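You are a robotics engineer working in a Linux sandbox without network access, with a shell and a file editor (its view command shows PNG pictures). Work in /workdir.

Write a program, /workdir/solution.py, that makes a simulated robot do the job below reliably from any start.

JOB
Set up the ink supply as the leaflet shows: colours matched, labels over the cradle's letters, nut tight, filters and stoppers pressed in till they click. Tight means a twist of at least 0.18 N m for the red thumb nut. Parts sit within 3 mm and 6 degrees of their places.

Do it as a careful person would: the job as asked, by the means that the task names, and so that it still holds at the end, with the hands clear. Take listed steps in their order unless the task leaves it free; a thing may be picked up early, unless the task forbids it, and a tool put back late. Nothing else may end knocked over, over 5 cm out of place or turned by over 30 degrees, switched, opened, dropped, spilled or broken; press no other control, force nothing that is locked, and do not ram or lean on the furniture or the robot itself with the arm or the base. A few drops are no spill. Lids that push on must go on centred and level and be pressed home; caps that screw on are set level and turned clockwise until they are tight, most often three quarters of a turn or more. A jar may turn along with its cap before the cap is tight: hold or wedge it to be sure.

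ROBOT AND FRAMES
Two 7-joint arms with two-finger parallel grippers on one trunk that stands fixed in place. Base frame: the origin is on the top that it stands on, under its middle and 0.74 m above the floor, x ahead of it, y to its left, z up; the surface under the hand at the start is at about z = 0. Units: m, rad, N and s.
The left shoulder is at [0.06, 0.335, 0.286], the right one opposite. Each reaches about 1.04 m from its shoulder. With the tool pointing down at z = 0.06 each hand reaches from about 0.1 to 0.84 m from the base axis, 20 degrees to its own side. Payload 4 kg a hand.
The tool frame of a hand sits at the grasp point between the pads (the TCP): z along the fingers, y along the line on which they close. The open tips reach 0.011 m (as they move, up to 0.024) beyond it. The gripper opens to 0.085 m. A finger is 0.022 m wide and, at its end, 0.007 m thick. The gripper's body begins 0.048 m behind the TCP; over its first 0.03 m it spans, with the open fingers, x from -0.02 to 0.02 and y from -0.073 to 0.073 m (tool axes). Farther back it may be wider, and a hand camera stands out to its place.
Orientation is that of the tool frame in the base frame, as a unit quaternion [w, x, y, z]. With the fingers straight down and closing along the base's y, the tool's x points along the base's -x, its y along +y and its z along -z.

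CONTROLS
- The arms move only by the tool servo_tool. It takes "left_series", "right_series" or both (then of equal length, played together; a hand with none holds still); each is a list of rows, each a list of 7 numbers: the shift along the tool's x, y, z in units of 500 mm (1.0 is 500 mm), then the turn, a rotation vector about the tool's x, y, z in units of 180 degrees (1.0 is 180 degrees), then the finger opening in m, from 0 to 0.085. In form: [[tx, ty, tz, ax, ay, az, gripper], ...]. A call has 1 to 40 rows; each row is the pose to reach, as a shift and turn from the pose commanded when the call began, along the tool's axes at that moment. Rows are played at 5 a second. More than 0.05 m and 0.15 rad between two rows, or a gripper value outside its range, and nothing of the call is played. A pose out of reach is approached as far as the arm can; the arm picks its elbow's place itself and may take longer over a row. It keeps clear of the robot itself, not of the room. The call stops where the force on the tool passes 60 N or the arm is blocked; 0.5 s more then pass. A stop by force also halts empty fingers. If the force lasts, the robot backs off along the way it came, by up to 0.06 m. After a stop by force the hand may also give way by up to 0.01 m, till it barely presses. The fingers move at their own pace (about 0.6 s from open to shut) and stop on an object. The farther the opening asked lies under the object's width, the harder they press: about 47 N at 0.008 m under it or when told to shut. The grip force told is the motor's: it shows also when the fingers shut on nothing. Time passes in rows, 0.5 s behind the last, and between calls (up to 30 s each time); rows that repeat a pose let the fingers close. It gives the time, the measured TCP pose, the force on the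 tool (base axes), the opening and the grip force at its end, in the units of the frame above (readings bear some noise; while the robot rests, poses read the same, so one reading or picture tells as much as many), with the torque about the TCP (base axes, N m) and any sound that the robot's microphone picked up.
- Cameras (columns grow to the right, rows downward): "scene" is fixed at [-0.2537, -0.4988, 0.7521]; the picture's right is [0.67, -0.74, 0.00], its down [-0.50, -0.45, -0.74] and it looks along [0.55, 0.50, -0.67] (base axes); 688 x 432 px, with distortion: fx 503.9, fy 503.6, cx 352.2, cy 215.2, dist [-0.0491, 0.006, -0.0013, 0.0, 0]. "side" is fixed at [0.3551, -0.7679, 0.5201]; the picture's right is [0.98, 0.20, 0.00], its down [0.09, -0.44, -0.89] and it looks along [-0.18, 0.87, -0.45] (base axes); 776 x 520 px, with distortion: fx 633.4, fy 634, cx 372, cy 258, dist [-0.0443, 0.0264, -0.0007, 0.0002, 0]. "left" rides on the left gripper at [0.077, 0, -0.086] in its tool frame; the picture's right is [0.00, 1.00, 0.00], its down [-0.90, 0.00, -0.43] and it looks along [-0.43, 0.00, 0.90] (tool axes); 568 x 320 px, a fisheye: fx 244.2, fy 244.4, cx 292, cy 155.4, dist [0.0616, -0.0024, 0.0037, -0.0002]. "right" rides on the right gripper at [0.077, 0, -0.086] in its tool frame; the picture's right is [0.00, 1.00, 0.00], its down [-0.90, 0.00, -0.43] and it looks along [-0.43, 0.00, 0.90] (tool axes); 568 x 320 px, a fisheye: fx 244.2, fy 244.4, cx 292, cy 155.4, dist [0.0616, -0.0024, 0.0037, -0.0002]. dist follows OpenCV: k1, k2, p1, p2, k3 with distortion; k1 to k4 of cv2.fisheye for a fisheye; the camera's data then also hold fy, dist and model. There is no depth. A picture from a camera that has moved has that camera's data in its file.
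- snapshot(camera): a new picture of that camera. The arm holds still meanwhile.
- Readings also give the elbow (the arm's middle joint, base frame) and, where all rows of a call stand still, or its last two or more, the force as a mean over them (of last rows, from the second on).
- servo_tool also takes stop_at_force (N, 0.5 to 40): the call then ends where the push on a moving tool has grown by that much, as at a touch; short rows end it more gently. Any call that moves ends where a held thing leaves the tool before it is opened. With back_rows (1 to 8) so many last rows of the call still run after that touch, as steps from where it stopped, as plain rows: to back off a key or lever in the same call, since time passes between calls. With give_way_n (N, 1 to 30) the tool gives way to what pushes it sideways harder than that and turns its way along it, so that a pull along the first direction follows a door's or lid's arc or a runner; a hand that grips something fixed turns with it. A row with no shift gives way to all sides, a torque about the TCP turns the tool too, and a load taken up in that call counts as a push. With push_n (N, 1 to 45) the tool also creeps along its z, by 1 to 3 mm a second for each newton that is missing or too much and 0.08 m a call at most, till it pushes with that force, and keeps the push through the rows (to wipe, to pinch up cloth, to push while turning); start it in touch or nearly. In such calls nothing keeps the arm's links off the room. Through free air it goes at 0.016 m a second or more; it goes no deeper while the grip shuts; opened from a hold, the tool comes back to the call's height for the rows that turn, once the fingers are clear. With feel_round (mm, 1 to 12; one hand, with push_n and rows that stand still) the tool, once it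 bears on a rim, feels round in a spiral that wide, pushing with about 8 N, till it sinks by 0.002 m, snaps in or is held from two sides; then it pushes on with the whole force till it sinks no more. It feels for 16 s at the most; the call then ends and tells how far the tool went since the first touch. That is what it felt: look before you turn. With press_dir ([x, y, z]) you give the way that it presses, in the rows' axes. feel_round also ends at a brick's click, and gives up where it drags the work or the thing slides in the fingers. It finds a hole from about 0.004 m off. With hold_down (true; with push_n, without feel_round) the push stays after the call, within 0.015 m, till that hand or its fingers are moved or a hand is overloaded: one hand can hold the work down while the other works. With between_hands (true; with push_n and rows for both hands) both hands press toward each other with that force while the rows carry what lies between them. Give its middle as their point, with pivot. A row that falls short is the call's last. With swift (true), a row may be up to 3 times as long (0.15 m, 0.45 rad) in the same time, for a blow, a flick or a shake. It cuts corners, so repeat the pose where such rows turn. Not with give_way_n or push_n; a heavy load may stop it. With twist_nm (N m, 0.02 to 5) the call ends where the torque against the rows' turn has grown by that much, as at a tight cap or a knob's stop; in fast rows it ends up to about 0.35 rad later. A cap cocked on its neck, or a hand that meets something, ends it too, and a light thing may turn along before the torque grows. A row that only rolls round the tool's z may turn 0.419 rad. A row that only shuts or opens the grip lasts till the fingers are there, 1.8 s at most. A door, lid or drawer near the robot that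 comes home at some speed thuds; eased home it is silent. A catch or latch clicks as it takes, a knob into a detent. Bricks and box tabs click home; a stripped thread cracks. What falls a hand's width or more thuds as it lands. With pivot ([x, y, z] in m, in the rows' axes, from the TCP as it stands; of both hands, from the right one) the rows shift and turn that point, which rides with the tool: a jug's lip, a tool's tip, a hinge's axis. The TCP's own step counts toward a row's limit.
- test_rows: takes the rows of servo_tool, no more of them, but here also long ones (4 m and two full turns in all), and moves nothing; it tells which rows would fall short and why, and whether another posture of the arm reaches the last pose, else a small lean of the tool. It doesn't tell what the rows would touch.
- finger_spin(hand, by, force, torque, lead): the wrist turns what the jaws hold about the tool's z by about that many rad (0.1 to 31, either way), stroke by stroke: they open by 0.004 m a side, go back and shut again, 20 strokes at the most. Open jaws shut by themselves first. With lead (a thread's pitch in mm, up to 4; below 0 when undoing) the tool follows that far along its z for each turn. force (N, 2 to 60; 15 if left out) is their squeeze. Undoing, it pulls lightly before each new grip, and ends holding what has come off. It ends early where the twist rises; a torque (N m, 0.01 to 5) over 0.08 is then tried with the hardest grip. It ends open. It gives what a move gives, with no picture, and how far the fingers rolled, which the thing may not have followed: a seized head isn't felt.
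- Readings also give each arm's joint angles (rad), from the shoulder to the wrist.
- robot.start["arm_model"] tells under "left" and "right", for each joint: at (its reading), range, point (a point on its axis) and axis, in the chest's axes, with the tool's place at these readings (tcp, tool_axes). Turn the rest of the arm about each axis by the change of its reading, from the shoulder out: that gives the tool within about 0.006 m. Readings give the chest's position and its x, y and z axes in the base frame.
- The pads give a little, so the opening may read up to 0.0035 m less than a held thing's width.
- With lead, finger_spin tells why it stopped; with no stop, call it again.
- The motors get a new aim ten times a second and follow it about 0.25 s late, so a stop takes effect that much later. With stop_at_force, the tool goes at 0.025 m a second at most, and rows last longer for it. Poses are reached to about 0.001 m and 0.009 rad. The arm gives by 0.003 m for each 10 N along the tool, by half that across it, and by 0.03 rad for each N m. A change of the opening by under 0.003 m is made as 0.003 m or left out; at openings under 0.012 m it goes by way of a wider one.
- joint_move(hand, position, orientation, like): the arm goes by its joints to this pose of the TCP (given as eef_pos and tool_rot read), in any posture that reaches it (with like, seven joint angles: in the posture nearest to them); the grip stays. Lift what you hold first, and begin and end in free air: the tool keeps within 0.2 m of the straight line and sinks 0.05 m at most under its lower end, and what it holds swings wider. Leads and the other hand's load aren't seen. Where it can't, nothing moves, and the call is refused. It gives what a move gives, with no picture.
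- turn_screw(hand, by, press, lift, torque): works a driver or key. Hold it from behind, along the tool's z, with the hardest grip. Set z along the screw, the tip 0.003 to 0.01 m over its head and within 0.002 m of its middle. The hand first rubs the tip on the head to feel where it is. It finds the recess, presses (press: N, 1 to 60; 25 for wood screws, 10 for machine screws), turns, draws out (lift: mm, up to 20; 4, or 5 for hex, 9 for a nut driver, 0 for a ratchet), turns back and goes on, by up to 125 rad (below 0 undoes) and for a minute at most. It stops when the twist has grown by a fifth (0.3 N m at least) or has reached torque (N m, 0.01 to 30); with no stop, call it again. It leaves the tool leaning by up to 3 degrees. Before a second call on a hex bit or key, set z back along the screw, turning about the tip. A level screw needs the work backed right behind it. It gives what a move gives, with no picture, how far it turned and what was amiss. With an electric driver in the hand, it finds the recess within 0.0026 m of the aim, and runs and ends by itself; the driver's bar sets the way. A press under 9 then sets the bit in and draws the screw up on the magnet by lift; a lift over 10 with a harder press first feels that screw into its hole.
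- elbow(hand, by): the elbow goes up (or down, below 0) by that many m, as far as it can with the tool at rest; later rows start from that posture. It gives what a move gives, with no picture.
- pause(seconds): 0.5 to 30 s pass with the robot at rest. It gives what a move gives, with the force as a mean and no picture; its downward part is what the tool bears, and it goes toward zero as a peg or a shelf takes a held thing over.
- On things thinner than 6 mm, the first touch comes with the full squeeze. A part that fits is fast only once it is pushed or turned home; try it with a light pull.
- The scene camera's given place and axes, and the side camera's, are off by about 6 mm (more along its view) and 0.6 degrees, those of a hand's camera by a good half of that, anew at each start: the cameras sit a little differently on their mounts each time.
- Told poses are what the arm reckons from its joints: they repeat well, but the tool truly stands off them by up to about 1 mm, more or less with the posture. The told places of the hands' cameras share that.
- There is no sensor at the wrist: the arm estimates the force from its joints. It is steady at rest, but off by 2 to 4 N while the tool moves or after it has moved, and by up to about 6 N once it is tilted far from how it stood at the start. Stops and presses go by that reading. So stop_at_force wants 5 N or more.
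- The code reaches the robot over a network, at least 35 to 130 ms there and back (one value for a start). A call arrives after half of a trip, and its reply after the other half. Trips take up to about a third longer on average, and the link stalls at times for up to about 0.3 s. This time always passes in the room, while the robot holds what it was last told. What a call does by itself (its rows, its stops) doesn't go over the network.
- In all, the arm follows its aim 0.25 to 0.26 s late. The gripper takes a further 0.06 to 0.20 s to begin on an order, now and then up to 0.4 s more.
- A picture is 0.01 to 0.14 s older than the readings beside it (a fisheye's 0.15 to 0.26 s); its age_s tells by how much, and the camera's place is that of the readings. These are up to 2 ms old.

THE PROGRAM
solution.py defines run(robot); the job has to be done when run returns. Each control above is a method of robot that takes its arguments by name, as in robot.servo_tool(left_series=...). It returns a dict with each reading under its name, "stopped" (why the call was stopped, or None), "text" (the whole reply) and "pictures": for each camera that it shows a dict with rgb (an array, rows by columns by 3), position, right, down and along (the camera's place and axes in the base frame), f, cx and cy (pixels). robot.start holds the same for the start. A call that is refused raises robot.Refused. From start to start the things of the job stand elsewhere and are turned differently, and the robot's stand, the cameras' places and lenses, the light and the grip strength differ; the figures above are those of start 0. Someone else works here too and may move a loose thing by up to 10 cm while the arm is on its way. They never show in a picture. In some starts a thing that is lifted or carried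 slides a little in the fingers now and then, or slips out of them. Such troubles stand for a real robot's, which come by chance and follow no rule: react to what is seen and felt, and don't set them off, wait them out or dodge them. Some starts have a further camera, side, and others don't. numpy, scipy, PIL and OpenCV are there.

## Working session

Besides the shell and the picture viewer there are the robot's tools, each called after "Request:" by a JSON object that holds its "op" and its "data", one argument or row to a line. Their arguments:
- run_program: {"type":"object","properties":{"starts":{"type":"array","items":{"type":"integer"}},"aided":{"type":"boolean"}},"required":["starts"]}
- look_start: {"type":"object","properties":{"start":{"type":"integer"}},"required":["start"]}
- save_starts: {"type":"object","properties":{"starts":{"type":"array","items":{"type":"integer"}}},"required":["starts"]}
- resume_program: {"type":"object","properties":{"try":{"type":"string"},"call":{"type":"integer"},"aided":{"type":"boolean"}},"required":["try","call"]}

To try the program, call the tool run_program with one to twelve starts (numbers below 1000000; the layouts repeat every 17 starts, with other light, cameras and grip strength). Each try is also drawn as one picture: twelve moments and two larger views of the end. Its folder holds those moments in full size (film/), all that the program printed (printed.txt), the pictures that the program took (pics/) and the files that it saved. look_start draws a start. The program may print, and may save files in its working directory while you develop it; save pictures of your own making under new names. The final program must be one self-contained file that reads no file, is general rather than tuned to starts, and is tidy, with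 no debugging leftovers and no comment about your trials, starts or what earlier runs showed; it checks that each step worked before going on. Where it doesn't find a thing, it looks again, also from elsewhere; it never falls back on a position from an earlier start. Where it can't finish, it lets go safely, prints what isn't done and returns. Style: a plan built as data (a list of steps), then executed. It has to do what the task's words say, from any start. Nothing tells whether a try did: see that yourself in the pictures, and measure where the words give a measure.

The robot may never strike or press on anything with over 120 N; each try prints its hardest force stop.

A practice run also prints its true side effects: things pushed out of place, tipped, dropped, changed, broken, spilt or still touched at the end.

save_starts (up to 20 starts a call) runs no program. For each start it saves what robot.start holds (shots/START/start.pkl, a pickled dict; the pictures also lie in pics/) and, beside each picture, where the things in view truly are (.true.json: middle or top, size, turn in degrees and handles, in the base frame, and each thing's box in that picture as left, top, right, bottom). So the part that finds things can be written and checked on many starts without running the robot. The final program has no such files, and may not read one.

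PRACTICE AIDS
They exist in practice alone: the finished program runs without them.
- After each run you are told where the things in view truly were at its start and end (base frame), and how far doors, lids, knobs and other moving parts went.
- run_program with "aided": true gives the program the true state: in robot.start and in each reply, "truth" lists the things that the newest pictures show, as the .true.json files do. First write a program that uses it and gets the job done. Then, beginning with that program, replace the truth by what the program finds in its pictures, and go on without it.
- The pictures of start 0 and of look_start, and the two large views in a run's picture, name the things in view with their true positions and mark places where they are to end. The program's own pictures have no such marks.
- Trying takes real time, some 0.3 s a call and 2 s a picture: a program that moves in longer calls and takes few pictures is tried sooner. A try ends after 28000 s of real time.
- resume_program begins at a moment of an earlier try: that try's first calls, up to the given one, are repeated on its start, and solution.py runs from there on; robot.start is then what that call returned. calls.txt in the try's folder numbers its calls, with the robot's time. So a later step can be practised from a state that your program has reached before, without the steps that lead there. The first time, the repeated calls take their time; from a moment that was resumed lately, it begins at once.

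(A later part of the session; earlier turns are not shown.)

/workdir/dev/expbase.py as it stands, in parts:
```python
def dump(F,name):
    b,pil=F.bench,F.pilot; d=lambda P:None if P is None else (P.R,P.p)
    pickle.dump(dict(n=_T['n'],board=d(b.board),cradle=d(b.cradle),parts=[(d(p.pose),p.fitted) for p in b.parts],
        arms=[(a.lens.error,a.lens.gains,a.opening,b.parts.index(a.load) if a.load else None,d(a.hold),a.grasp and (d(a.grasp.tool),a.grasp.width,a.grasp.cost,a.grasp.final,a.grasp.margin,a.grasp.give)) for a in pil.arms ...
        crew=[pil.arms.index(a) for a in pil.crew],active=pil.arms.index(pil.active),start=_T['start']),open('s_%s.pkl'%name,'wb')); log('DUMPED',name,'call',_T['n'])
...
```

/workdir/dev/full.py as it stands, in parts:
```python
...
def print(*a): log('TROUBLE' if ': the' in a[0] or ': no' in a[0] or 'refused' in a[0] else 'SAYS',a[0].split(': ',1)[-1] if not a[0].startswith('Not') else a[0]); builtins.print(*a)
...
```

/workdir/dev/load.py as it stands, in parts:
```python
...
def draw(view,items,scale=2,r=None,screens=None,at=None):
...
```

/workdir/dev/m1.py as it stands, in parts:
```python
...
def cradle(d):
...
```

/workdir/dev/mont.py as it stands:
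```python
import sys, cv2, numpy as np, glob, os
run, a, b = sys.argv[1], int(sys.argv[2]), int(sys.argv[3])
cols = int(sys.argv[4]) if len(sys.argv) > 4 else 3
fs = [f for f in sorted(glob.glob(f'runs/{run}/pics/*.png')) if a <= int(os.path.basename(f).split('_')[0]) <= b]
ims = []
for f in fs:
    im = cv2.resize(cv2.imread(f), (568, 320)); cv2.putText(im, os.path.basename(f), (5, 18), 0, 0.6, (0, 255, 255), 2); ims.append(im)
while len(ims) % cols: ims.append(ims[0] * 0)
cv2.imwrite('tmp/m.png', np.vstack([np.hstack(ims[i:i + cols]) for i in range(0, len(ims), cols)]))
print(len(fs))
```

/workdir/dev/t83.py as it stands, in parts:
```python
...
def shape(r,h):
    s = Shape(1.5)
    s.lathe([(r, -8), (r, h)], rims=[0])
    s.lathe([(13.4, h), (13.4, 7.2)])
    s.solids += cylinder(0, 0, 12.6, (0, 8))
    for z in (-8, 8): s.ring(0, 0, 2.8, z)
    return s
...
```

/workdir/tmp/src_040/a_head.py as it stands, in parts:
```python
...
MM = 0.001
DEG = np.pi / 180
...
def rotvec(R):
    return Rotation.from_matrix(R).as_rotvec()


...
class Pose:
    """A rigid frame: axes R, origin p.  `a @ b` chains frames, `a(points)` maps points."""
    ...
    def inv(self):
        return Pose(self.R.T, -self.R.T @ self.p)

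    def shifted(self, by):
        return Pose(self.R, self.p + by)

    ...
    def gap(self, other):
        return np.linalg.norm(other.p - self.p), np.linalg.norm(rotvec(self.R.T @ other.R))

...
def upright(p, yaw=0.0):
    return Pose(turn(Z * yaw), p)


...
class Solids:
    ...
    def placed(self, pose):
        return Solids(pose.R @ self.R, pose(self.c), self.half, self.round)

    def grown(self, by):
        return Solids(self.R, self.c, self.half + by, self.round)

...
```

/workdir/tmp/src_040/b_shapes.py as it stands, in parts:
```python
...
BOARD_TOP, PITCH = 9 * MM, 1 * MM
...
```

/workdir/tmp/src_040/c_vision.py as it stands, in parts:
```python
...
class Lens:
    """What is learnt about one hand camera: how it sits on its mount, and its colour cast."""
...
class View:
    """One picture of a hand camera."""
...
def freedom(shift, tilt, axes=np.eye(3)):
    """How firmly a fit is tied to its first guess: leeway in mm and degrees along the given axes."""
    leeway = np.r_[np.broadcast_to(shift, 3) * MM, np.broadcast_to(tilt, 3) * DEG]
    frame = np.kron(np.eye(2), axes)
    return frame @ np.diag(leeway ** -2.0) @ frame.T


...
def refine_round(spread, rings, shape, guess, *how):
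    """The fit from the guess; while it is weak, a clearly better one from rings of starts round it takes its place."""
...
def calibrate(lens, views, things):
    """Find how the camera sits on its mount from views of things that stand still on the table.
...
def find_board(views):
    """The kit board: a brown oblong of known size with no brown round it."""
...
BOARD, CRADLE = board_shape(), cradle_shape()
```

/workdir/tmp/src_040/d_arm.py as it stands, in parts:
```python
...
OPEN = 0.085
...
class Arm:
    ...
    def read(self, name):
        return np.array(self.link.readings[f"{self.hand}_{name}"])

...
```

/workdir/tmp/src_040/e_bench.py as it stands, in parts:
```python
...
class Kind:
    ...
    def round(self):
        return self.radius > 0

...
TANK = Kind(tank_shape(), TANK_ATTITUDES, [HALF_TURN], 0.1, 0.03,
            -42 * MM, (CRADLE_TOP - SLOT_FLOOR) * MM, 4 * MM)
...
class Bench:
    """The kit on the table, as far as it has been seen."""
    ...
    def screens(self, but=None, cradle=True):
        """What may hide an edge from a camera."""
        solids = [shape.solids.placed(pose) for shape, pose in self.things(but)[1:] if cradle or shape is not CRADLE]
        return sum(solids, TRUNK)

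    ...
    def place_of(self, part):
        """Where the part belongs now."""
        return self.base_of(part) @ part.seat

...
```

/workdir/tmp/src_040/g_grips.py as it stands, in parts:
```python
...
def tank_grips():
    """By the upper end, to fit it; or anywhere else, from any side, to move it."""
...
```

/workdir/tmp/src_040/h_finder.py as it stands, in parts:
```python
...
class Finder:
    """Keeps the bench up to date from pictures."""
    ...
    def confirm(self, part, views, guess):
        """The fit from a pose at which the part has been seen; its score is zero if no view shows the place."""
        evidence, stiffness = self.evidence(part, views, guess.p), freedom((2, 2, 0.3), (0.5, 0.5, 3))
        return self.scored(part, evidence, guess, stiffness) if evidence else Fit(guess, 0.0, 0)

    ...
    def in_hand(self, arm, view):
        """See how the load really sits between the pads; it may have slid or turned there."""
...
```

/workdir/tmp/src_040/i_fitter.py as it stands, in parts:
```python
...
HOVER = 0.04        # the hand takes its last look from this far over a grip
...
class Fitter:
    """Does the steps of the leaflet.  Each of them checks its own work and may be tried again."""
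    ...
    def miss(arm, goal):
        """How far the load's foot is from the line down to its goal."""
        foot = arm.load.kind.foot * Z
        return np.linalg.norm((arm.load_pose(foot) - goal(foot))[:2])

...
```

```bash
cd /workdir && cat src/e_bench.py | sed -n 1,215p; cat dev/load.py; grep -n "class Arm" -A135 src/d_arm.py
```

```text
# ---------------------------------------------------------------- what stands where

def attitudes(count, *tips):
    """Each of the turns (about x and y, in degrees) by which a part may be tipped, at so many headings."""
    tipped = Rotation.from_euler("xy", tips, degrees=True).as_matrix()
    return np.array([spin.R @ R for R in tipped for spin in spins(count)])


@dataclass(eq=False)
class Kind:
    """One sort of part.  Lengths are in metres along its own z, from its origin."""
    shape: Shape
    attitudes: np.ndarray   # how it may be found lying
    twins: list             # the moves that leave it looking nearly the same
    size: float             # a width that no straight-sided patch of it exceeds
    slack: float            # how far from its middle it may be spotted
    foot: float             # its lower end
    depth: float            # how far it goes in, from the first touch to its seat
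    proud: float            # how far short of its seat it may stop once it has found the way in
    radius: float = 0.0     # of the piece that the fingers take, if it is round
    half: float = 0.0       # half the length of that piece

    @property
    def round(self):
        return self.radius > 0

    def height(self, R):
        """How high its origin is over what it stands or lies flat on; a standing plug has its spigot in a hole."""
        if self.round:
            return self.half if abs(R[2, 2]) > 0.8 else self.radius
        return -(shape_body(self.shape).points @ R[2]).min()


HALF_TURN, OVERTURN = Pose(turn(np.pi * Z)), Pose(turn(np.pi * X))
PLUG_ATTITUDES = np.r_[attitudes(1, (0, 0), (0, 180)), attitudes(18, (0, 47), (0, 68), (0, 90), (0, 112), (0, 131))]
TANK_ATTITUDES = attitudes(24, (0, 0), (0, 30), (0, 60), (0, 90), (30, 0), (60, 0), (90, 0))
TANK = Kind(tank_shape(), TANK_ATTITUDES, [HALF_TURN], 0.1, 0.03,
            -42 * MM, (CRADLE_TOP - SLOT_FLOOR) * MM, 4 * MM)
BAR_TWINS = [Pose(turn(np.pi / 2 * X))] + [Pose(p=x * MM * X) for x in range(-42, 43, 6) if x]
BAR = Kind(bar_shape(), attitudes(60, (0, 0), (90, 0), (0, 15), (0, 32)), BAR_TWINS, 0.03, 0.085,
           -5 * MM, 20 * MM, 9 * MM)
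NUT_ATTITUDES = np.r_[attitudes(1, (0, 0), (0, 180)), attitudes(12, (0, 25), (0, 60), (0, 90), (0, 120), (0, 155))]
NUT = Kind(nut_shape(), NUT_ATTITUDES, [OVERTURN], 0.04, 0.012, -8 * MM, 10 * MM, 8.2 * MM, 13.7 * MM, 8 * MM)
FILTER = Kind(filter_shape(), PLUG_ATTITUDES, [OVERTURN], 0.026, 0.01, -12 * MM, 7 * MM, 4.5 * MM, 8 * MM, 5 * MM)
STOPPER = Kind(stopper_shape(), PLUG_ATTITUDES, [], 0.026, 0.01, -13 * MM, 7 * MM, 4.5 * MM, 7.1 * MM, 6 * MM)
PLUGS = (FILTER, STOPPER)


def lies(pose):
    return abs(pose.R[2, 2]) < 0.8


@dataclass(eq=False)
class Part:
    name: str
    kind: Kind
    colour: str
    seat: Pose              # where it belongs, in the frame of its base
    base: "Part" = None     # the tank that it goes into; None stands for the cradle
    pose: Pose = None       # where it was last seen; None while it is lost or carried
    offered: bool = False   # whether it has been brought to its seat yet
    fitted: bool = False

    @property
    def middle(self):
        points = shape_body(self.kind.shape).points
        return self.pose((points.max(0) + points.min(0)) / 2)


def kit():
    """The parts in the order of the leaflet."""
    def at(x, y, z):
        return upright(np.array([x, y, z]) * MM)

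    top = SLOT_FLOOR + TANK_HEIGHT
    tanks = [Part(f"{colour} tank", TANK, colour, at(SLOT_X[colour], 0, top - 42))
             for colour in ("black", "cyan", "yellow", "magenta")]
    clamp = [Part("clamp bar", BAR, "white", at(0, 0, top + 6)), Part("thumb nut", NUT, "red", at(0, 0, top + 19))]
    filters = [Part(f"filter of the {tank.name}", FILTER, "cream", at(0, PORT_Y, 59), tank) for tank in tanks]
    stoppers = [Part(f"{tank.colour} stopper", STOPPER, tank.colour, at(0, -PORT_Y, 60), tank) for tank in tanks]
    return tanks + clamp + filters + stoppers


class Body:
    """Solids together with points on them, so that gaps can be measured from either side."""

    def __init__(self, solids, points):
        self.solids, self.points = solids, points

    def __add__(self, other):
        return Body(self.solids + other.solids, np.r_[self.points, other.points])

    def placed(self, pose):
        return Body(self.solids.placed(pose), pose(self.points))

    def gap(self, other):
        """The least distance from a smaller body, as far as it is under a few centimetres."""
        low, high = other.points.min(0) - 0.04, other.points.max(0) + 0.04
        points = self.points[((self.points > low) & (self.points < high)).all(1)]
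        near = self.solids.near((low + high) / 2, np.linalg.norm(high - low) / 2)
        return min(near.distance(other.points).min(), other.solids.distance(points).min(initial=1))


def body(solids, step=0.008, faces=False):
    return Body(solids, solids.skin(step, faces))


@lru_cache(None)
def shape_body(shape):
    return body(shape.solids, 0.012)


@lru_cache(None)
def finger_body(opening_mm):
    pads, links = finger_solids(opening_mm * MM)
    return body(pads, 0.006) + body((links + PALM).grown(2 * MM), 0.02)


WRIST_BODY = body(WRIST.grown(8 * MM), 0.035, faces=True)
TABLE = box((-1000, 1500), (-1500, 1500), (-500, 0))
# What shares the table with the board, from the board's middle: two trays, the leaflet's stand, the walls.
NEIGHBOURS = (box((-155, 110), (384, 410), (0, 72)) + box((-155, 110), (410, 710), (0, 125))
              + box((-175, 95), (-790, -468), (0, 110))
              + box((145, 400), (-340, 340), (0, 10)) + beam((245, 0, -70), (460, 0, 225), 236, 680)
              + box((390, 600), (-1500, 1500), (0, 1500)) + box((-1000, 600), (-1200, -980), (0, 1500)))


class Bench:
    """The kit on the table, as far as it has been seen."""

    def __init__(self):
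        self.board = None
        self.cradle = None
        self.parts = kit()

    def things(self, but=None):
        """The shape and pose of everything of the kit that has been found."""
        found = [(BOARD, self.board), (CRADLE, self.cradle)]
        found += [(part.kind.shape, part.pose) for part in self.parts if part is not but]
        return [(shape, pose) for shape, pose in found if pose is not None]

    def room(self, visit=None):
        """What stands round the board.  Its bounds are generous, so they give way where a part is to be fetched."""
        if self.board is None:
            return TRUNK
        neighbours = NEIGHBOURS.placed(upright(self.board.p))
        if visit is not None:
            neighbours = neighbours.grown(-np.clip(0.03 - neighbours.distance([visit])[0], 0, 0.04))
        return TRUNK + neighbours[neighbours.half.min(1) > 0]

    def screens(self, but=None, cradle=True):
        """What may hide an edge from a camera."""
        solids = [shape.solids.placed(pose) for shape, pose in self.things(but)[1:] if cradle or shape is not CRADLE]
        return sum(solids, TRUNK)

    def lookalikes(self, part):
        """The other parts of the same colour, as far as they have been found."""
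        others = [other for other in self.parts if other is not part and other.colour == part.colour and other.pose]
        return sum((other.kind.shape.solids.placed(other.pose) for other in others), Solids()).grown(1.5 * MM)

    def obstacles(self, but=None, visit=None):
        fixed = Body(TABLE + self.room(visit), TRUNK.skin(0.03, faces=False))
        return sum((shape_body(shape).placed(pose) for shape, pose in self.things(but)), fixed)

    def base_of(self, part):
        return self.cradle if part.base is None else part.base.pose

    def place_of(self, part):
        """Where the part belongs now."""
        return self.base_of(part) @ part.seat

    def sits(self, part, proud):
        """Whether the part is seen in its seat, the right way round and at most so far short of home."""
        off = self.place_of(part).inv() @ part.pose
        axes = np.abs(np.diag(off.R)) if part.kind in (BAR, FILTER) else np.diag(off.R)
        straight = axes[2] > np.cos(0.22) if part.kind.round else axes.min() > np.cos(0.25 if part.kind is BAR else 0.1)
        return straight and np.linalg.norm(off.p[:2]) < 3.5 * MM and -4 * MM < off.p[2] < proud

    def move_cradle(self, pose):
        """Note the cradle's new place on the board; what is fitted to it goes along."""
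        pose = upright((*pose.p[:2], BOARD_TOP), pose.yaw)
        for part in self.parts:
            if part.fitted:
                part.pose = pose @ self.cradle.inv() @ part.pose
        self.cradle = pose

    def levels(self, part, point):
        """The heights of the surfaces on which the part may rest if it is at or next to this point."""
        solids = BOARD.solids.placed(self.board) + self.screens(part)
        solids = solids.under((*point[:2], max(point[2], 0) + 0.012), max(part.kind.slack, 0.03))
        well_on_board = (np.abs(self.board.inv()(point)) < BOARD.solids.half[0] - 0.025)[:2].all()
        heights = np.unique(np.r_[[] if well_on_board else 0, solids.tops].round(4))
        return heights[heights >= min(point[2] - part.kind.size, heights.max())]
import sys,pickle,glob,time; sys.path.insert(0,'/workdir')
for _f in sorted(glob.glob('/workdir/'+__import__('os').environ.get('SRC','src')+'/*.py')): exec(compile(open(_f).read(),_f,'exec'))
from dev.mont import mont
np.set_printoptions(precision=3,suppress=True,linewidth=170)
def draw(view,items,scale=2,r=None,screens=None,at=None):
    im=cv2.resize(view.smooth.clip(0,255).astype(np.uint8),None,fx=scale,fy=scale,interpolation=cv2.INTER_CUBIC)
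    for shape,pose in items:
        pts,n,o,s=find_edges(view,shape,pose,screens,2)
        for q,oo,ss in zip(view.project(pts),o,s):
            cv2.circle(im,tuple(np.round((q+.5)*scale-.5).astype(int)),1 if scale>2 else 0,(0,255,0) if ss>0.1 and abs(oo)<0.8 else (255,0,0),-1)
    if r:
        c=(view.project(items[0][1].p if at is None else at)+.5)*scale
        im=cv2.getRectSubPix(im,(int(2*r*scale),int(2*r*scale)),(float(np.clip(c[0],0,im.shape[1]-1)),float(np.clip(c[1],0,im.shape[0]-1))))
    return im[::-1,::-1].copy()
116:class Arm:
117-    """One arm with its hand and camera."""
118-
119-    def __init__(self, link, hand):
120-        self.link, self.hand = link, hand
121-        self.chain, self.lens = Chain(link.readings, hand), Lens()
122-        self.opening = OPEN
123-        self.load = None        # the part in the fingers
124-        self.hold = None        # its pose in the tool frame
125-        self.grasp = None       # the grip in which it was taken
126-
127-    def read(self, name):
128-        return np.array(self.link.readings[f"{self.hand}_{name}"])
129-
130-    @property
131-    def pose(self):
132-        return Pose(Rotation.from_quat(np.roll(self.read("tool_rot"), -1)).as_matrix(), self.read("eef_pos"))
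133-
134-    @property
135-    def joints(self):
136-        return self.read("joint angles")
137-
138-    @property
139-    def force(self):
140-        return self.read("ft_force")
141-
142-    @property
143-    def width(self):
144-        return float(self.read("gripper_width"))
145-
146-    @property
147-    def holds(self):
148-        """Whether the fingers stand as they would round their load."""
149-        return self.load is not None and -0.0055 - self.grasp.give < self.width - self.grasp.width < 0.003
150-
151-    def check_hold(self):
152-        if not self.holds:
153-            raise Trouble(f"the {self.load.name} has slipped in the fingers")
154-
155-    def body(self, opening):
156-        """The hand at this opening, unless it has a load."""
157-        return hand_body(self.width if self.load else opening, self.load, self.hold)
158-
159-    @property
160-    def load_pose(self):
161-        return self.pose @ self.hold
162-
163-    def glide(self, target, opening=None, stride=0.04, rest=0, **options):
164-        """A straight move; `rest` adds rows that stand still at the end."""
165-        self.opening = self.opening if opening is None else float(np.clip(opening, 0, OPEN))
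166-        move = self.pose.inv() @ target
167-        shift, turning = move.p, rotvec(move.R)
168-        count = int(np.clip(max(np.linalg.norm(shift) / stride, np.linalg.norm(turning) / 0.14), 0, 39 - rest)) + 1
169-        shares = np.minimum(np.arange(1, count + rest + 1) / count, 1)
170-        rows = [np.r_[share * shift / 0.5, share * turning / np.pi, self.opening].tolist() for share in shares]
171-        return self.link.call("servo_tool", **{f"{self.hand}_series": rows}, **options)
172-
173-    def shift(self, by, **options):
174-        return self.glide(self.pose.shifted(by), **options)
175-
176-    def grip(self, opening, rest=1):
177-        return self.glide(self.pose, opening, rest=rest)
178-
179-    def sweep(self, target, posture):
180-        """A move by the joints, through free air."""
181-        quaternion = np.roll(Rotation.from_matrix(target.R).as_quat(), 1)
182-        return self.link.call("joint_move", hand=self.hand, position=target.p.tolist(),
183-                              orientation=quaternion.tolist(), like=posture.tolist())
184-
185-    def spin(self, by, torque):
186-        """Turn the nut, stroke by stroke; the fingers end open."""
187-        lead = float(np.sign(by)) * PITCH / MM
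188-        reply = self.link.call("finger_spin", hand=self.hand, by=by, torque=torque, lead=lead)
189-        self.opening = min(self.width, OPEN)
190-        return reply
191-
192-    def look(self):
193-        picture = self.link.robot.snapshot(camera=self.hand)["pictures"][self.hand]
194-        return View(picture, self.lens, min(self.width, OPEN))
```

```bash
cd /workdir && cat > dev/t90.py <<'E'
exec(open('/workdir/dev/rv.py').read())
run='040_start105'
lens=Lens()
def V(n,w=OPEN):
    p=json.load(open(f'runs/{run}/pics/{n:03d}_right.json')); p['rgb']=cv2.imread(f'runs/{run}/pics/{n:03d}_right.png')[...,::-1]
    return View(p,lens,w)
for n in (14,18,22,24,27,31,33,36,40,44,49,54,189,198,200,210,215,218):
    v=V(n); print(n, v.tool.p*1000, 'z axis', v.tool.R[:,2], 'yaw', v.tool.yaw/DEG)
b=Bench(); b.board=upright((0.365,-0.15,0),0); 
vs=[V(n) for n in (14,18,22,24,27,31,33,36)]
b.board=find_board(vs).pose; print(b.board.p,b.board.yaw)
b.cradle=upright((0.449,-0.117,BOARD_TOP),81*DEG)
tv=[V(n) for n in (40,44,49,54)]
things=[(CRADLE,b.cradle,b.screens(cradle=False)),(BOARD,b.board,b.screens())]
c,bo=calibrate(lens,tv+vs,things); b.cradle=upright((*c.p[:2],BOARD_TOP),c.yaw); print(c.p,c.yaw/DEG,lens.error)
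pickle.dump((lens.error,lens.gains,(b.board.R,b.board.p),(b.cradle.R,b.cradle.p)),open('tmp/c105.pkl','wb'))
for p in b.parts[:4]: print(p.name,b.place_of(p).p)
E
OMP_NUM_THREADS=1 python3 dev/t90.py
```

```text
Traceback (most recent call last):
  File "/workdir/dev/t90.py", line 1, in <module>
    exec(open('/workdir/dev/rv.py').read())
    ~~~~^^^^^^^^^^^^^^^^^^^^^^^^^^^^^^^^^^^
  File "<string>", line 1, in <module>
  File "<string>", line 3, in <module>
  File "/workdir/dev/mont.py", line 2, in <module>
    run, a, b = sys.argv[1], int(sys.argv[2]), int(sys.argv[3])
                ~~~~~~~~^^^
IndexError: list index out of range
```

```bash
cd /workdir && mv dev/mont.py dev/sheet.py; ls dev/__pycache__ | grep mont; grep -h "mont(" dev/*.py | tail -8 | cut -c1-220; python3 - <<'E'
import marshal,glob,dis
for f in glob.glob('dev/__pycache__/mont*'):
    c=marshal.loads(open(f,'rb').read()[16:]); print(f,[ (k.co_name,k.co_varnames[:k.co_argcount]) for k in c.co_consts if hasattr(k,'co_name')])
E
```

```text
mont(ims,'/workdir/tmp/a.png',4,1)
mont(ims,'/workdir/tmp/a.png',5,1)
mont(ims,'/workdir/tmp/a.png',len(ev),1)
mont([draw(v,[(CRADLE,P[0]),(BOARD,P[1])],2) for v in V],'tmp/d1.png',2,0.7)
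mont(ims,'/workdir/tmp/a.png',3,1)
mont(ims,'/workdir/tmp/a.png',5,1)
mont([cv2.resize(draw(V[n],[(s,f.pose)],5,int(.02/V[n].pixel_size(f.pose.p))),(300,300)) for n,f in zip(ns,fs)],'/workdir/tmp/a.png',6,1); print([round(f.support,2) for f in fs])
mont([p['rgb'][::-1,::-1].copy() for n in ns for p in L if p['n']==n],sys.argv[2],2,1.25)ls: cannot access 'dev/__pycache__': No such file or directory
```

```bash
cd /workdir && cat > dev/mont.py <<'E'
import cv2, numpy as np
def mont(ims, path, cols=3, scale=1):
    h, w = max(i.shape[0] for i in ims), max(i.shape[1] for i in ims)
    ims = [np.pad(np.asarray(i, np.uint8), ((0, h - i.shape[0]), (0, w - i.shape[1]), (0, 0))) for i in ims]
    while len(ims) % cols: ims.append(ims[0] * 0)
    im = np.vstack([np.hstack(ims[i:i + cols]) for i in range(0, len(ims), cols)])
    cv2.imwrite(path, cv2.resize(im, None, fx=scale, fy=scale, interpolation=cv2.INTER_AREA)[..., ::-1])
E
OMP_NUM_THREADS=1 python3 dev/t90.py
```

```text
14 [ 278.503 -301.037  417.81 ] z axis [ 0.256 -0.005 -0.967] yaw 0.018933961325344292
18 [325.117 178.11  198.45 ] z axis [ 0.259 -0.001 -0.966] yaw -0.013993224070118463
22 [378.423  18.473 196.918] z axis [-0.263 -0.    -0.965] yaw -179.93360240441902
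24 [ 447.128 -151.622  198.875] z axis [-0.256 -0.    -0.967] yaw 179.61163932481122
27 [ 448.571 -321.916  197.494] z axis [-0.264  0.004 -0.965] yaw -179.73449987962601
31 [ 428.625 -491.427  197.719] z axis [-0.265  0.001 -0.964] yaw 179.8803132830172
33 [ 308.236 -482.12   196.631] z axis [-0.255  0.002 -0.967] yaw -179.6031936321437
36 [ 308.641 -311.349  197.679] z axis [-0.268 -0.    -0.964] yaw 179.76269112225856
40 [ 399.212 -119.023  276.703] z axis [ 0.258  0.004 -0.966] yaw 0.1812745788403533
44 [ 475.554 -118.867  156.403] z axis [-0.005  0.001 -1.   ] yaw 179.89680609804793
49 [ 450.063 -113.223  159.725] z axis [-0.001  0.176 -0.984] yaw -90.35697484340382
54 [ 426.12  -119.835  157.562] z axis [-0.002  0.002 -1.   ] yaw -0.07577051501885904
189 [311.459  68.959 119.424] z axis [-0.003  0.003 -1.   ] yaw -43.83670119782667
198 [ 444.072 -151.853  207.122] z axis [ 0.004  0.002 -1.   ] yaw -99.43784040468782
200 [ 444.902 -153.733  128.007] z axis [-0.008  0.    -1.   ] yaw -99.44505241251827
210 [ 444.655 -151.233   91.215] z axis [-0.001  0.    -1.   ] yaw -99.54550689869866
215 [ 448.431 -140.59   248.068] z axis [-0.044 -0.209 -0.977] yaw -99.57291349765192
218 [ 449.107 -128.061  190.653] z axis [-0.066 -0.377 -0.924] yaw -99.14347138037459
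[ 0.366 -0.151  0.002] -0.0017053293877660114
[ 0.45  -0.118  0.01 ] 80.5037269648296 [-0.    -0.002  0.003 -0.003 -0.    -0.002]
black tank [ 0.462 -0.047  0.063]
cyan tank [ 0.438 -0.189  0.063]
yellow tank [ 0.456 -0.084  0.063]
magenta tank [ 0.444 -0.152  0.063]
```

```bash
cd /workdir && cat > dev/t91.py <<'E'
exec(open('/workdir/dev/rv.py').read())
run='040_start105'
lens=Lens(); e,g,bo,c=pickle.load(open('tmp/c105.pkl','rb')); lens.error,lens.gains=e,g
def V(n,w=OPEN):
    p=json.load(open(f'runs/{run}/pics/{n:03d}_right.json')); p['rgb']=cv2.imread(f'runs/{run}/pics/{n:03d}_right.png')[...,::-1]
    return View(p,lens,w)
b=Bench(); b.board,b.cradle=Pose(*bo),Pose(*c)
for p in b.parts[:3]: p.pose,p.fitted=b.place_of(p),True
part=b.parts[3]
class A: 
    pose=None
    @property
    def load_pose(s): return s.pose@s.hold
arm=A(); arm.load=part
F=Finder(None,b)
start=upright((0.310,0.071,0.052),136*DEG)
v=V(189,0.06); fit=F.confirm(part,[v],start); print(fit.pose.p,fit.pose.yaw/DEG,fit.support)
tool=v.tool.shifted(-HOVER*Z)
grip=min(tank_grips(),key=lambda g:np.dot((fit.pose@g.tool).gap(tool),(1,0.05))); print(grip.tool.p,grip.width,(fit.pose@grip.tool).gap(tool))
arm.hold=grip.tool.inv(); arm.grasp=grip
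ims=[]
for n in (198,200,210,215,218):
    v=V(n,0.046); arm.pose=v.tool
    f=F.in_hand(arm,v); d=grip.tool@arm.hold
    print(n,'hold',d.p*1000,rotvec(d.R)/DEG,round(f.support,2),f.count)
    load = part.kind.shape.solids.grown(1.5 * MM).placed(arm.load_pose)
    cr=refine_round(3.5 * MM, 1, CRADLE, b.cradle, [v], freedom((2, 2, 0.7), (0.15, 0.15, 1)), b.screens(cradle=False) + load, (7, 5, 3.5, 2.5, 2, 2))
    print('   cradle',(cr.pose.p-b.cradle.p)*1000,(cr.pose.yaw-b.cradle.yaw)/DEG,round(cr.support,2),cr.count)
    goal=cr.pose@part.seat; print('   miss',Fitter.miss(arm,goal)*1000,'short',(arm.load_pose.p[2]-goal.p[2])*1000)
    ims.append(draw(v,[(TANK.shape,arm.load_pose)],2,screens=b.screens())[:, 250:880]); ims.append(draw(v,[(CRADLE,cr.pose)],2,screens=b.screens(cradle=False)+load)[:, 250:880])
mont(ims,'tmp/a.png',4,0.7)
E
OMP_NUM_THREADS=1 python3 dev/t91.py
```

```text
[0.311 0.071 0.052] 136.01948015794184 0.6831936314321985
[0.    0.    0.029] 0.048 (np.float64(0.0028352176626000804), np.float64(0.005476954965775501))
198 hold [0.895 0.118 2.029] [-0.203  0.176 -0.338] 0.59 177
   cradle [-0.007 -0.158  0.224] -0.141388703512802 0.66 200
   miss 0.8327336265309033 short 116.44672053833261
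200 hold [1.272 0.173 2.466] [-0.107 -0.956 -0.254] 0.53 135
   cradle [0.253 0.136 1.192] -0.06775221915152749 0.55 139
   miss 0.30613164624338546 short 36.81004882232799
210 hold [  2.215   0.173 -39.203] [ -0.223 -12.364  -0.049] 0.77 18
   cradle [-0.003  0.478  1.086] -0.06663887935251639 0.4 207
   miss 11.175908509714663 short -41.53550090990575
215 hold [ 12.057   0.241 -63.513] [ -0.269 -22.582  -0.153] 0.41 220
   cradle [0.113 0.241 0.073] -0.12173728212740421 0.49 188
   miss 10.700347522170187 short 91.58342898187666
218 hold [ 12.096   0.005 -63.448] [  0.    -22.619  -0.256] 0.44 220
   cradle [0.565 0.596 0.363] -0.4656158313829467 0.26 217
   miss 0.9456640636557484 short 36.78616686405313
```

View /workdir/tmp/a.png

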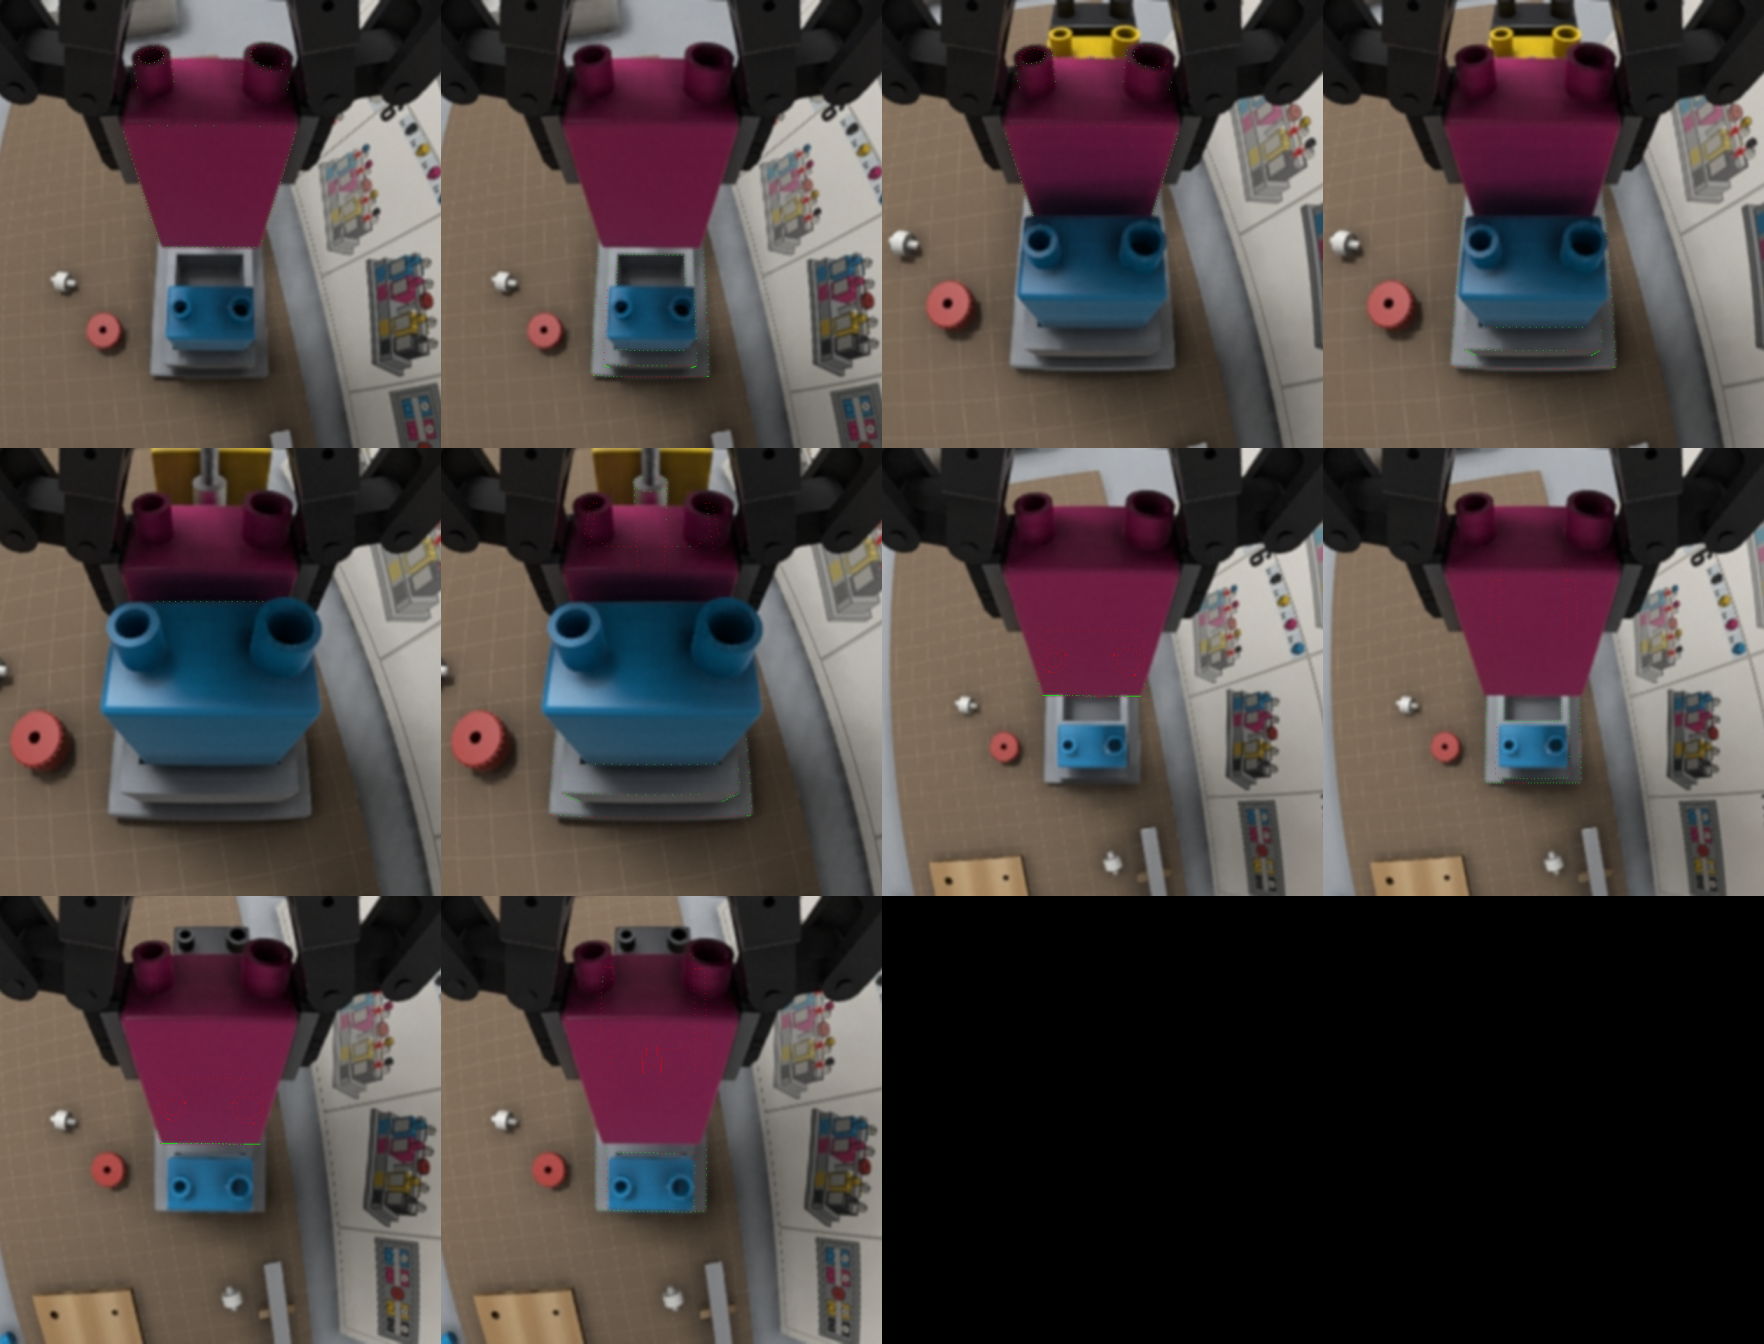

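```bash
cd /workdir && grep -l in_hand dev/*.py; for f in $(grep -l in_hand dev/t*.py | tail -4); do echo "== $f"; cut -c1-240 $f | head -50; done; cat dev/dbg.py | cut -c1-260; ls runs
```

```text
dev/exp7.py
dev/expbase.py
dev/t47.py
dev/t91.py
== dev/t47.py
import sys; A=sys.argv[1:]; sys.argv[1:]=[]
exec(open('/workdir/dev/t30.py').read())
class A0: pass
def armof(s,b):
    for a in s['arms']:
        if a[3] is not None:
            m=A0(); m.load=b.parts[a[3]]; m.hold=Pose(*a[4]); m.grasp=Grip(Pose(*a[5][0]),*a[5][1:]); return m
for run,st,ns in (('028_start34','r100',(84,86,88,90,102,104)),('028_start35','r192',(178,181,183,194,196)),('028_start40','r195',(186,188,197,200))):
    b,lens,s=state(f'runs/{run}/s_{st}.pkl'); V=views(run,lens); F=Finder(P0,b); arm=armof(s,b); arm.hold=arm.grasp.tool.inv()
    for n in ns:
        v=V[n]; t0=time.time(); f=F.in_hand(arm,v); arm.load.pose=f.pose; m=arm.load.middle; arm.load.pose=None
        t=min(true(v,tname(arm.load)),key=lambda t:np.linalg.norm(t['centre']-m))
        arm.load_pose=v.tool@arm.hold; c0=b.cradle; g=F.base_in(v,arm); T=true(v,'cradle')[0]
        print(run,n,'%.2f'%f.support,((m-t['centre'])*1000).round(1),t['tilt'],'%.0f'%(angle(f.pose.R[:,2],Z)/DEG),'%.1fs'%(time.time()-t0),'cradle',((g.p-T['centre'])[:2]*1000).round(1))
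== dev/t91.py
exec(open('/workdir/dev/rv.py').read())
run='040_start105'
lens=Lens(); e,g,bo,c=pickle.load(open('tmp/c105.pkl','rb')); lens.error,lens.gains=e,g
def V(n,w=OPEN):
    p=json.load(open(f'runs/{run}/pics/{n:03d}_right.json')); p['rgb']=cv2.imread(f'runs/{run}/pics/{n:03d}_right.png')[...,::-1]
    return View(p,lens,w)
b=Bench(); b.board,b.cradle=Pose(*bo),Pose(*c)
for p in b.parts[:3]: p.pose,p.fitted=b.place_of(p),True
part=b.parts[3]
class A: 
    pose=None
    @property
    def load_pose(s): return s.pose@s.hold
arm=A(); arm.load=part
F=Finder(None,b)
start=upright((0.310,0.071,0.052),136*DEG)
v=V(189,0.06); fit=F.confirm(part,[v],start); print(fit.pose.p,fit.pose.yaw/DEG,fit.support)
tool=v.tool.shifted(-HOVER*Z)
grip=min(tank_grips(),key=lambda g:np.dot((fit.pose@g.tool).gap(tool),(1,0.05))); print(grip.tool.p,grip.width,(fit.pose@grip.tool).gap(tool))
arm.hold=grip.tool.inv(); arm.grasp=grip
ims=[]
for n in (198,200,210,215,218):
    v=V(n,0.046); arm.pose=v.tool
    f=F.in_hand(arm,v); d=grip.tool@arm.hold
    print(n,'hold',d.p*1000,rotvec(d.R)/DEG,round(f.support,2),f.count)
    load = part.kind.shape.solids.grown(1.5 * MM).placed(arm.load_pose)
    cr=refine_round(3.5 * MM, 1, CRADLE, b.cradle, [v], freedom((2, 2, 0.7), (0.15, 0.15, 1)), b.screens(cradle=False) + load, (7, 5, 3.5, 2.5, 2, 2))
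    print('   cradle',(cr.pose.p-b.cradle.p)*1000,(cr.pose.yaw-b.cradle.yaw)/DEG,round(cr.support,2),cr.count)
    goal=cr.pose@part.seat; print('   miss',Fitter.miss(arm,goal)*1000,'short',(arm.load_pose.p[2]-goal.p[2])*1000)
    ims.append(draw(v,[(TANK.shape,arm.load_pose)],2,screens=b.screens())[:, 250:880]); ims.append(draw(v,[(CRADLE,cr.pose)],2,screens=b.screens(cradle=False)+load)[:, 250:880])
mont(ims,'tmp/a.png',4,0.7)
_route0=Pilot._route
def _route1(self,arm,target,onward,hand,obstacles):
    try: return _route0(self,arm,target,onward,hand,obstacles)
    except Trouble:
        log('ROUTE from',fmt(arm.pose),arm.joints,'to',fmt(target),'gaps',obstacles.gap(hand.placed(arm.pose)),obstacles.gap(hand.placed(target)),self.bench.obstacles(arm.load).gap(hand.placed(target)))
        q,s=arm.chain.postures(onward); log(len(q),q[np.argsort(s)[:3]],np.sort(s)[:3])
        for k in np.argsort(s)[:2]:
            J=arm.chain.place(q[k])[0]; log('forearm',obstacles.solids.distance(np.linspace(J[3],J[5],5)),arm.chain.follow(q[k],onward,raised(target,hand)))
        raise
Pilot._route=_route1
wrap(Planner,'nudge',lambda r,x,s:log('nudge %.0fs'%_T['dt'],s.part.name,r[0].hand,fmt(r[1]),r[2]*1000))
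002_start0
003_start1
003_start12
003_start14
003_start2
003_start8
004_start0
005_start0
006_start0
007_start0
008_start0
009_start0
010_start17
011_start17
012_start17
013_start17
014_start18
014_start21
014_start26
014_start33
015_start18
015_start19
015_start21
015_start26
015_start30
015_start33
016_start17
016_start20
016_start26
017_start20
018_start20
019_start20
020_start20
021_start20
022_start20
023_start20
024_start1
025_start20
026_start20
027_start34
027_start35
027_start36
027_start38
027_start39
027_start40
027_start41
027_start42
027_start43
027_start44
028_start34
028_start35
028_start36
028_start38
028_start39
028_start40
028_start41
028_start42
028_start43
028_start44
029_start55
029_start56
029_start61
029_start62
029_start63
029_start64
029_start65
029_start66
029_start67
030_start72
030_start73
030_start78
030_start79
030_start80
030_start81
030_start82
030_start84
031_start100
031_start85
031_start86
031_start87
031_start88
031_start91
031_start92
031_start93
031_start94
032_start85
032_start86
032_start87
032_start88
032_start92
032_start93
033_start88
034_start102
034_start103
034_start106
034_start109
034_start112
034_start115
035_start86
036_start109
036_start115
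036_start209
036_start213
036_start215
036_start220
037_start220
038_start220
039_start220
040_start104
040_start105
040_start107
040_start108
040_start110
040_start111
fake
```

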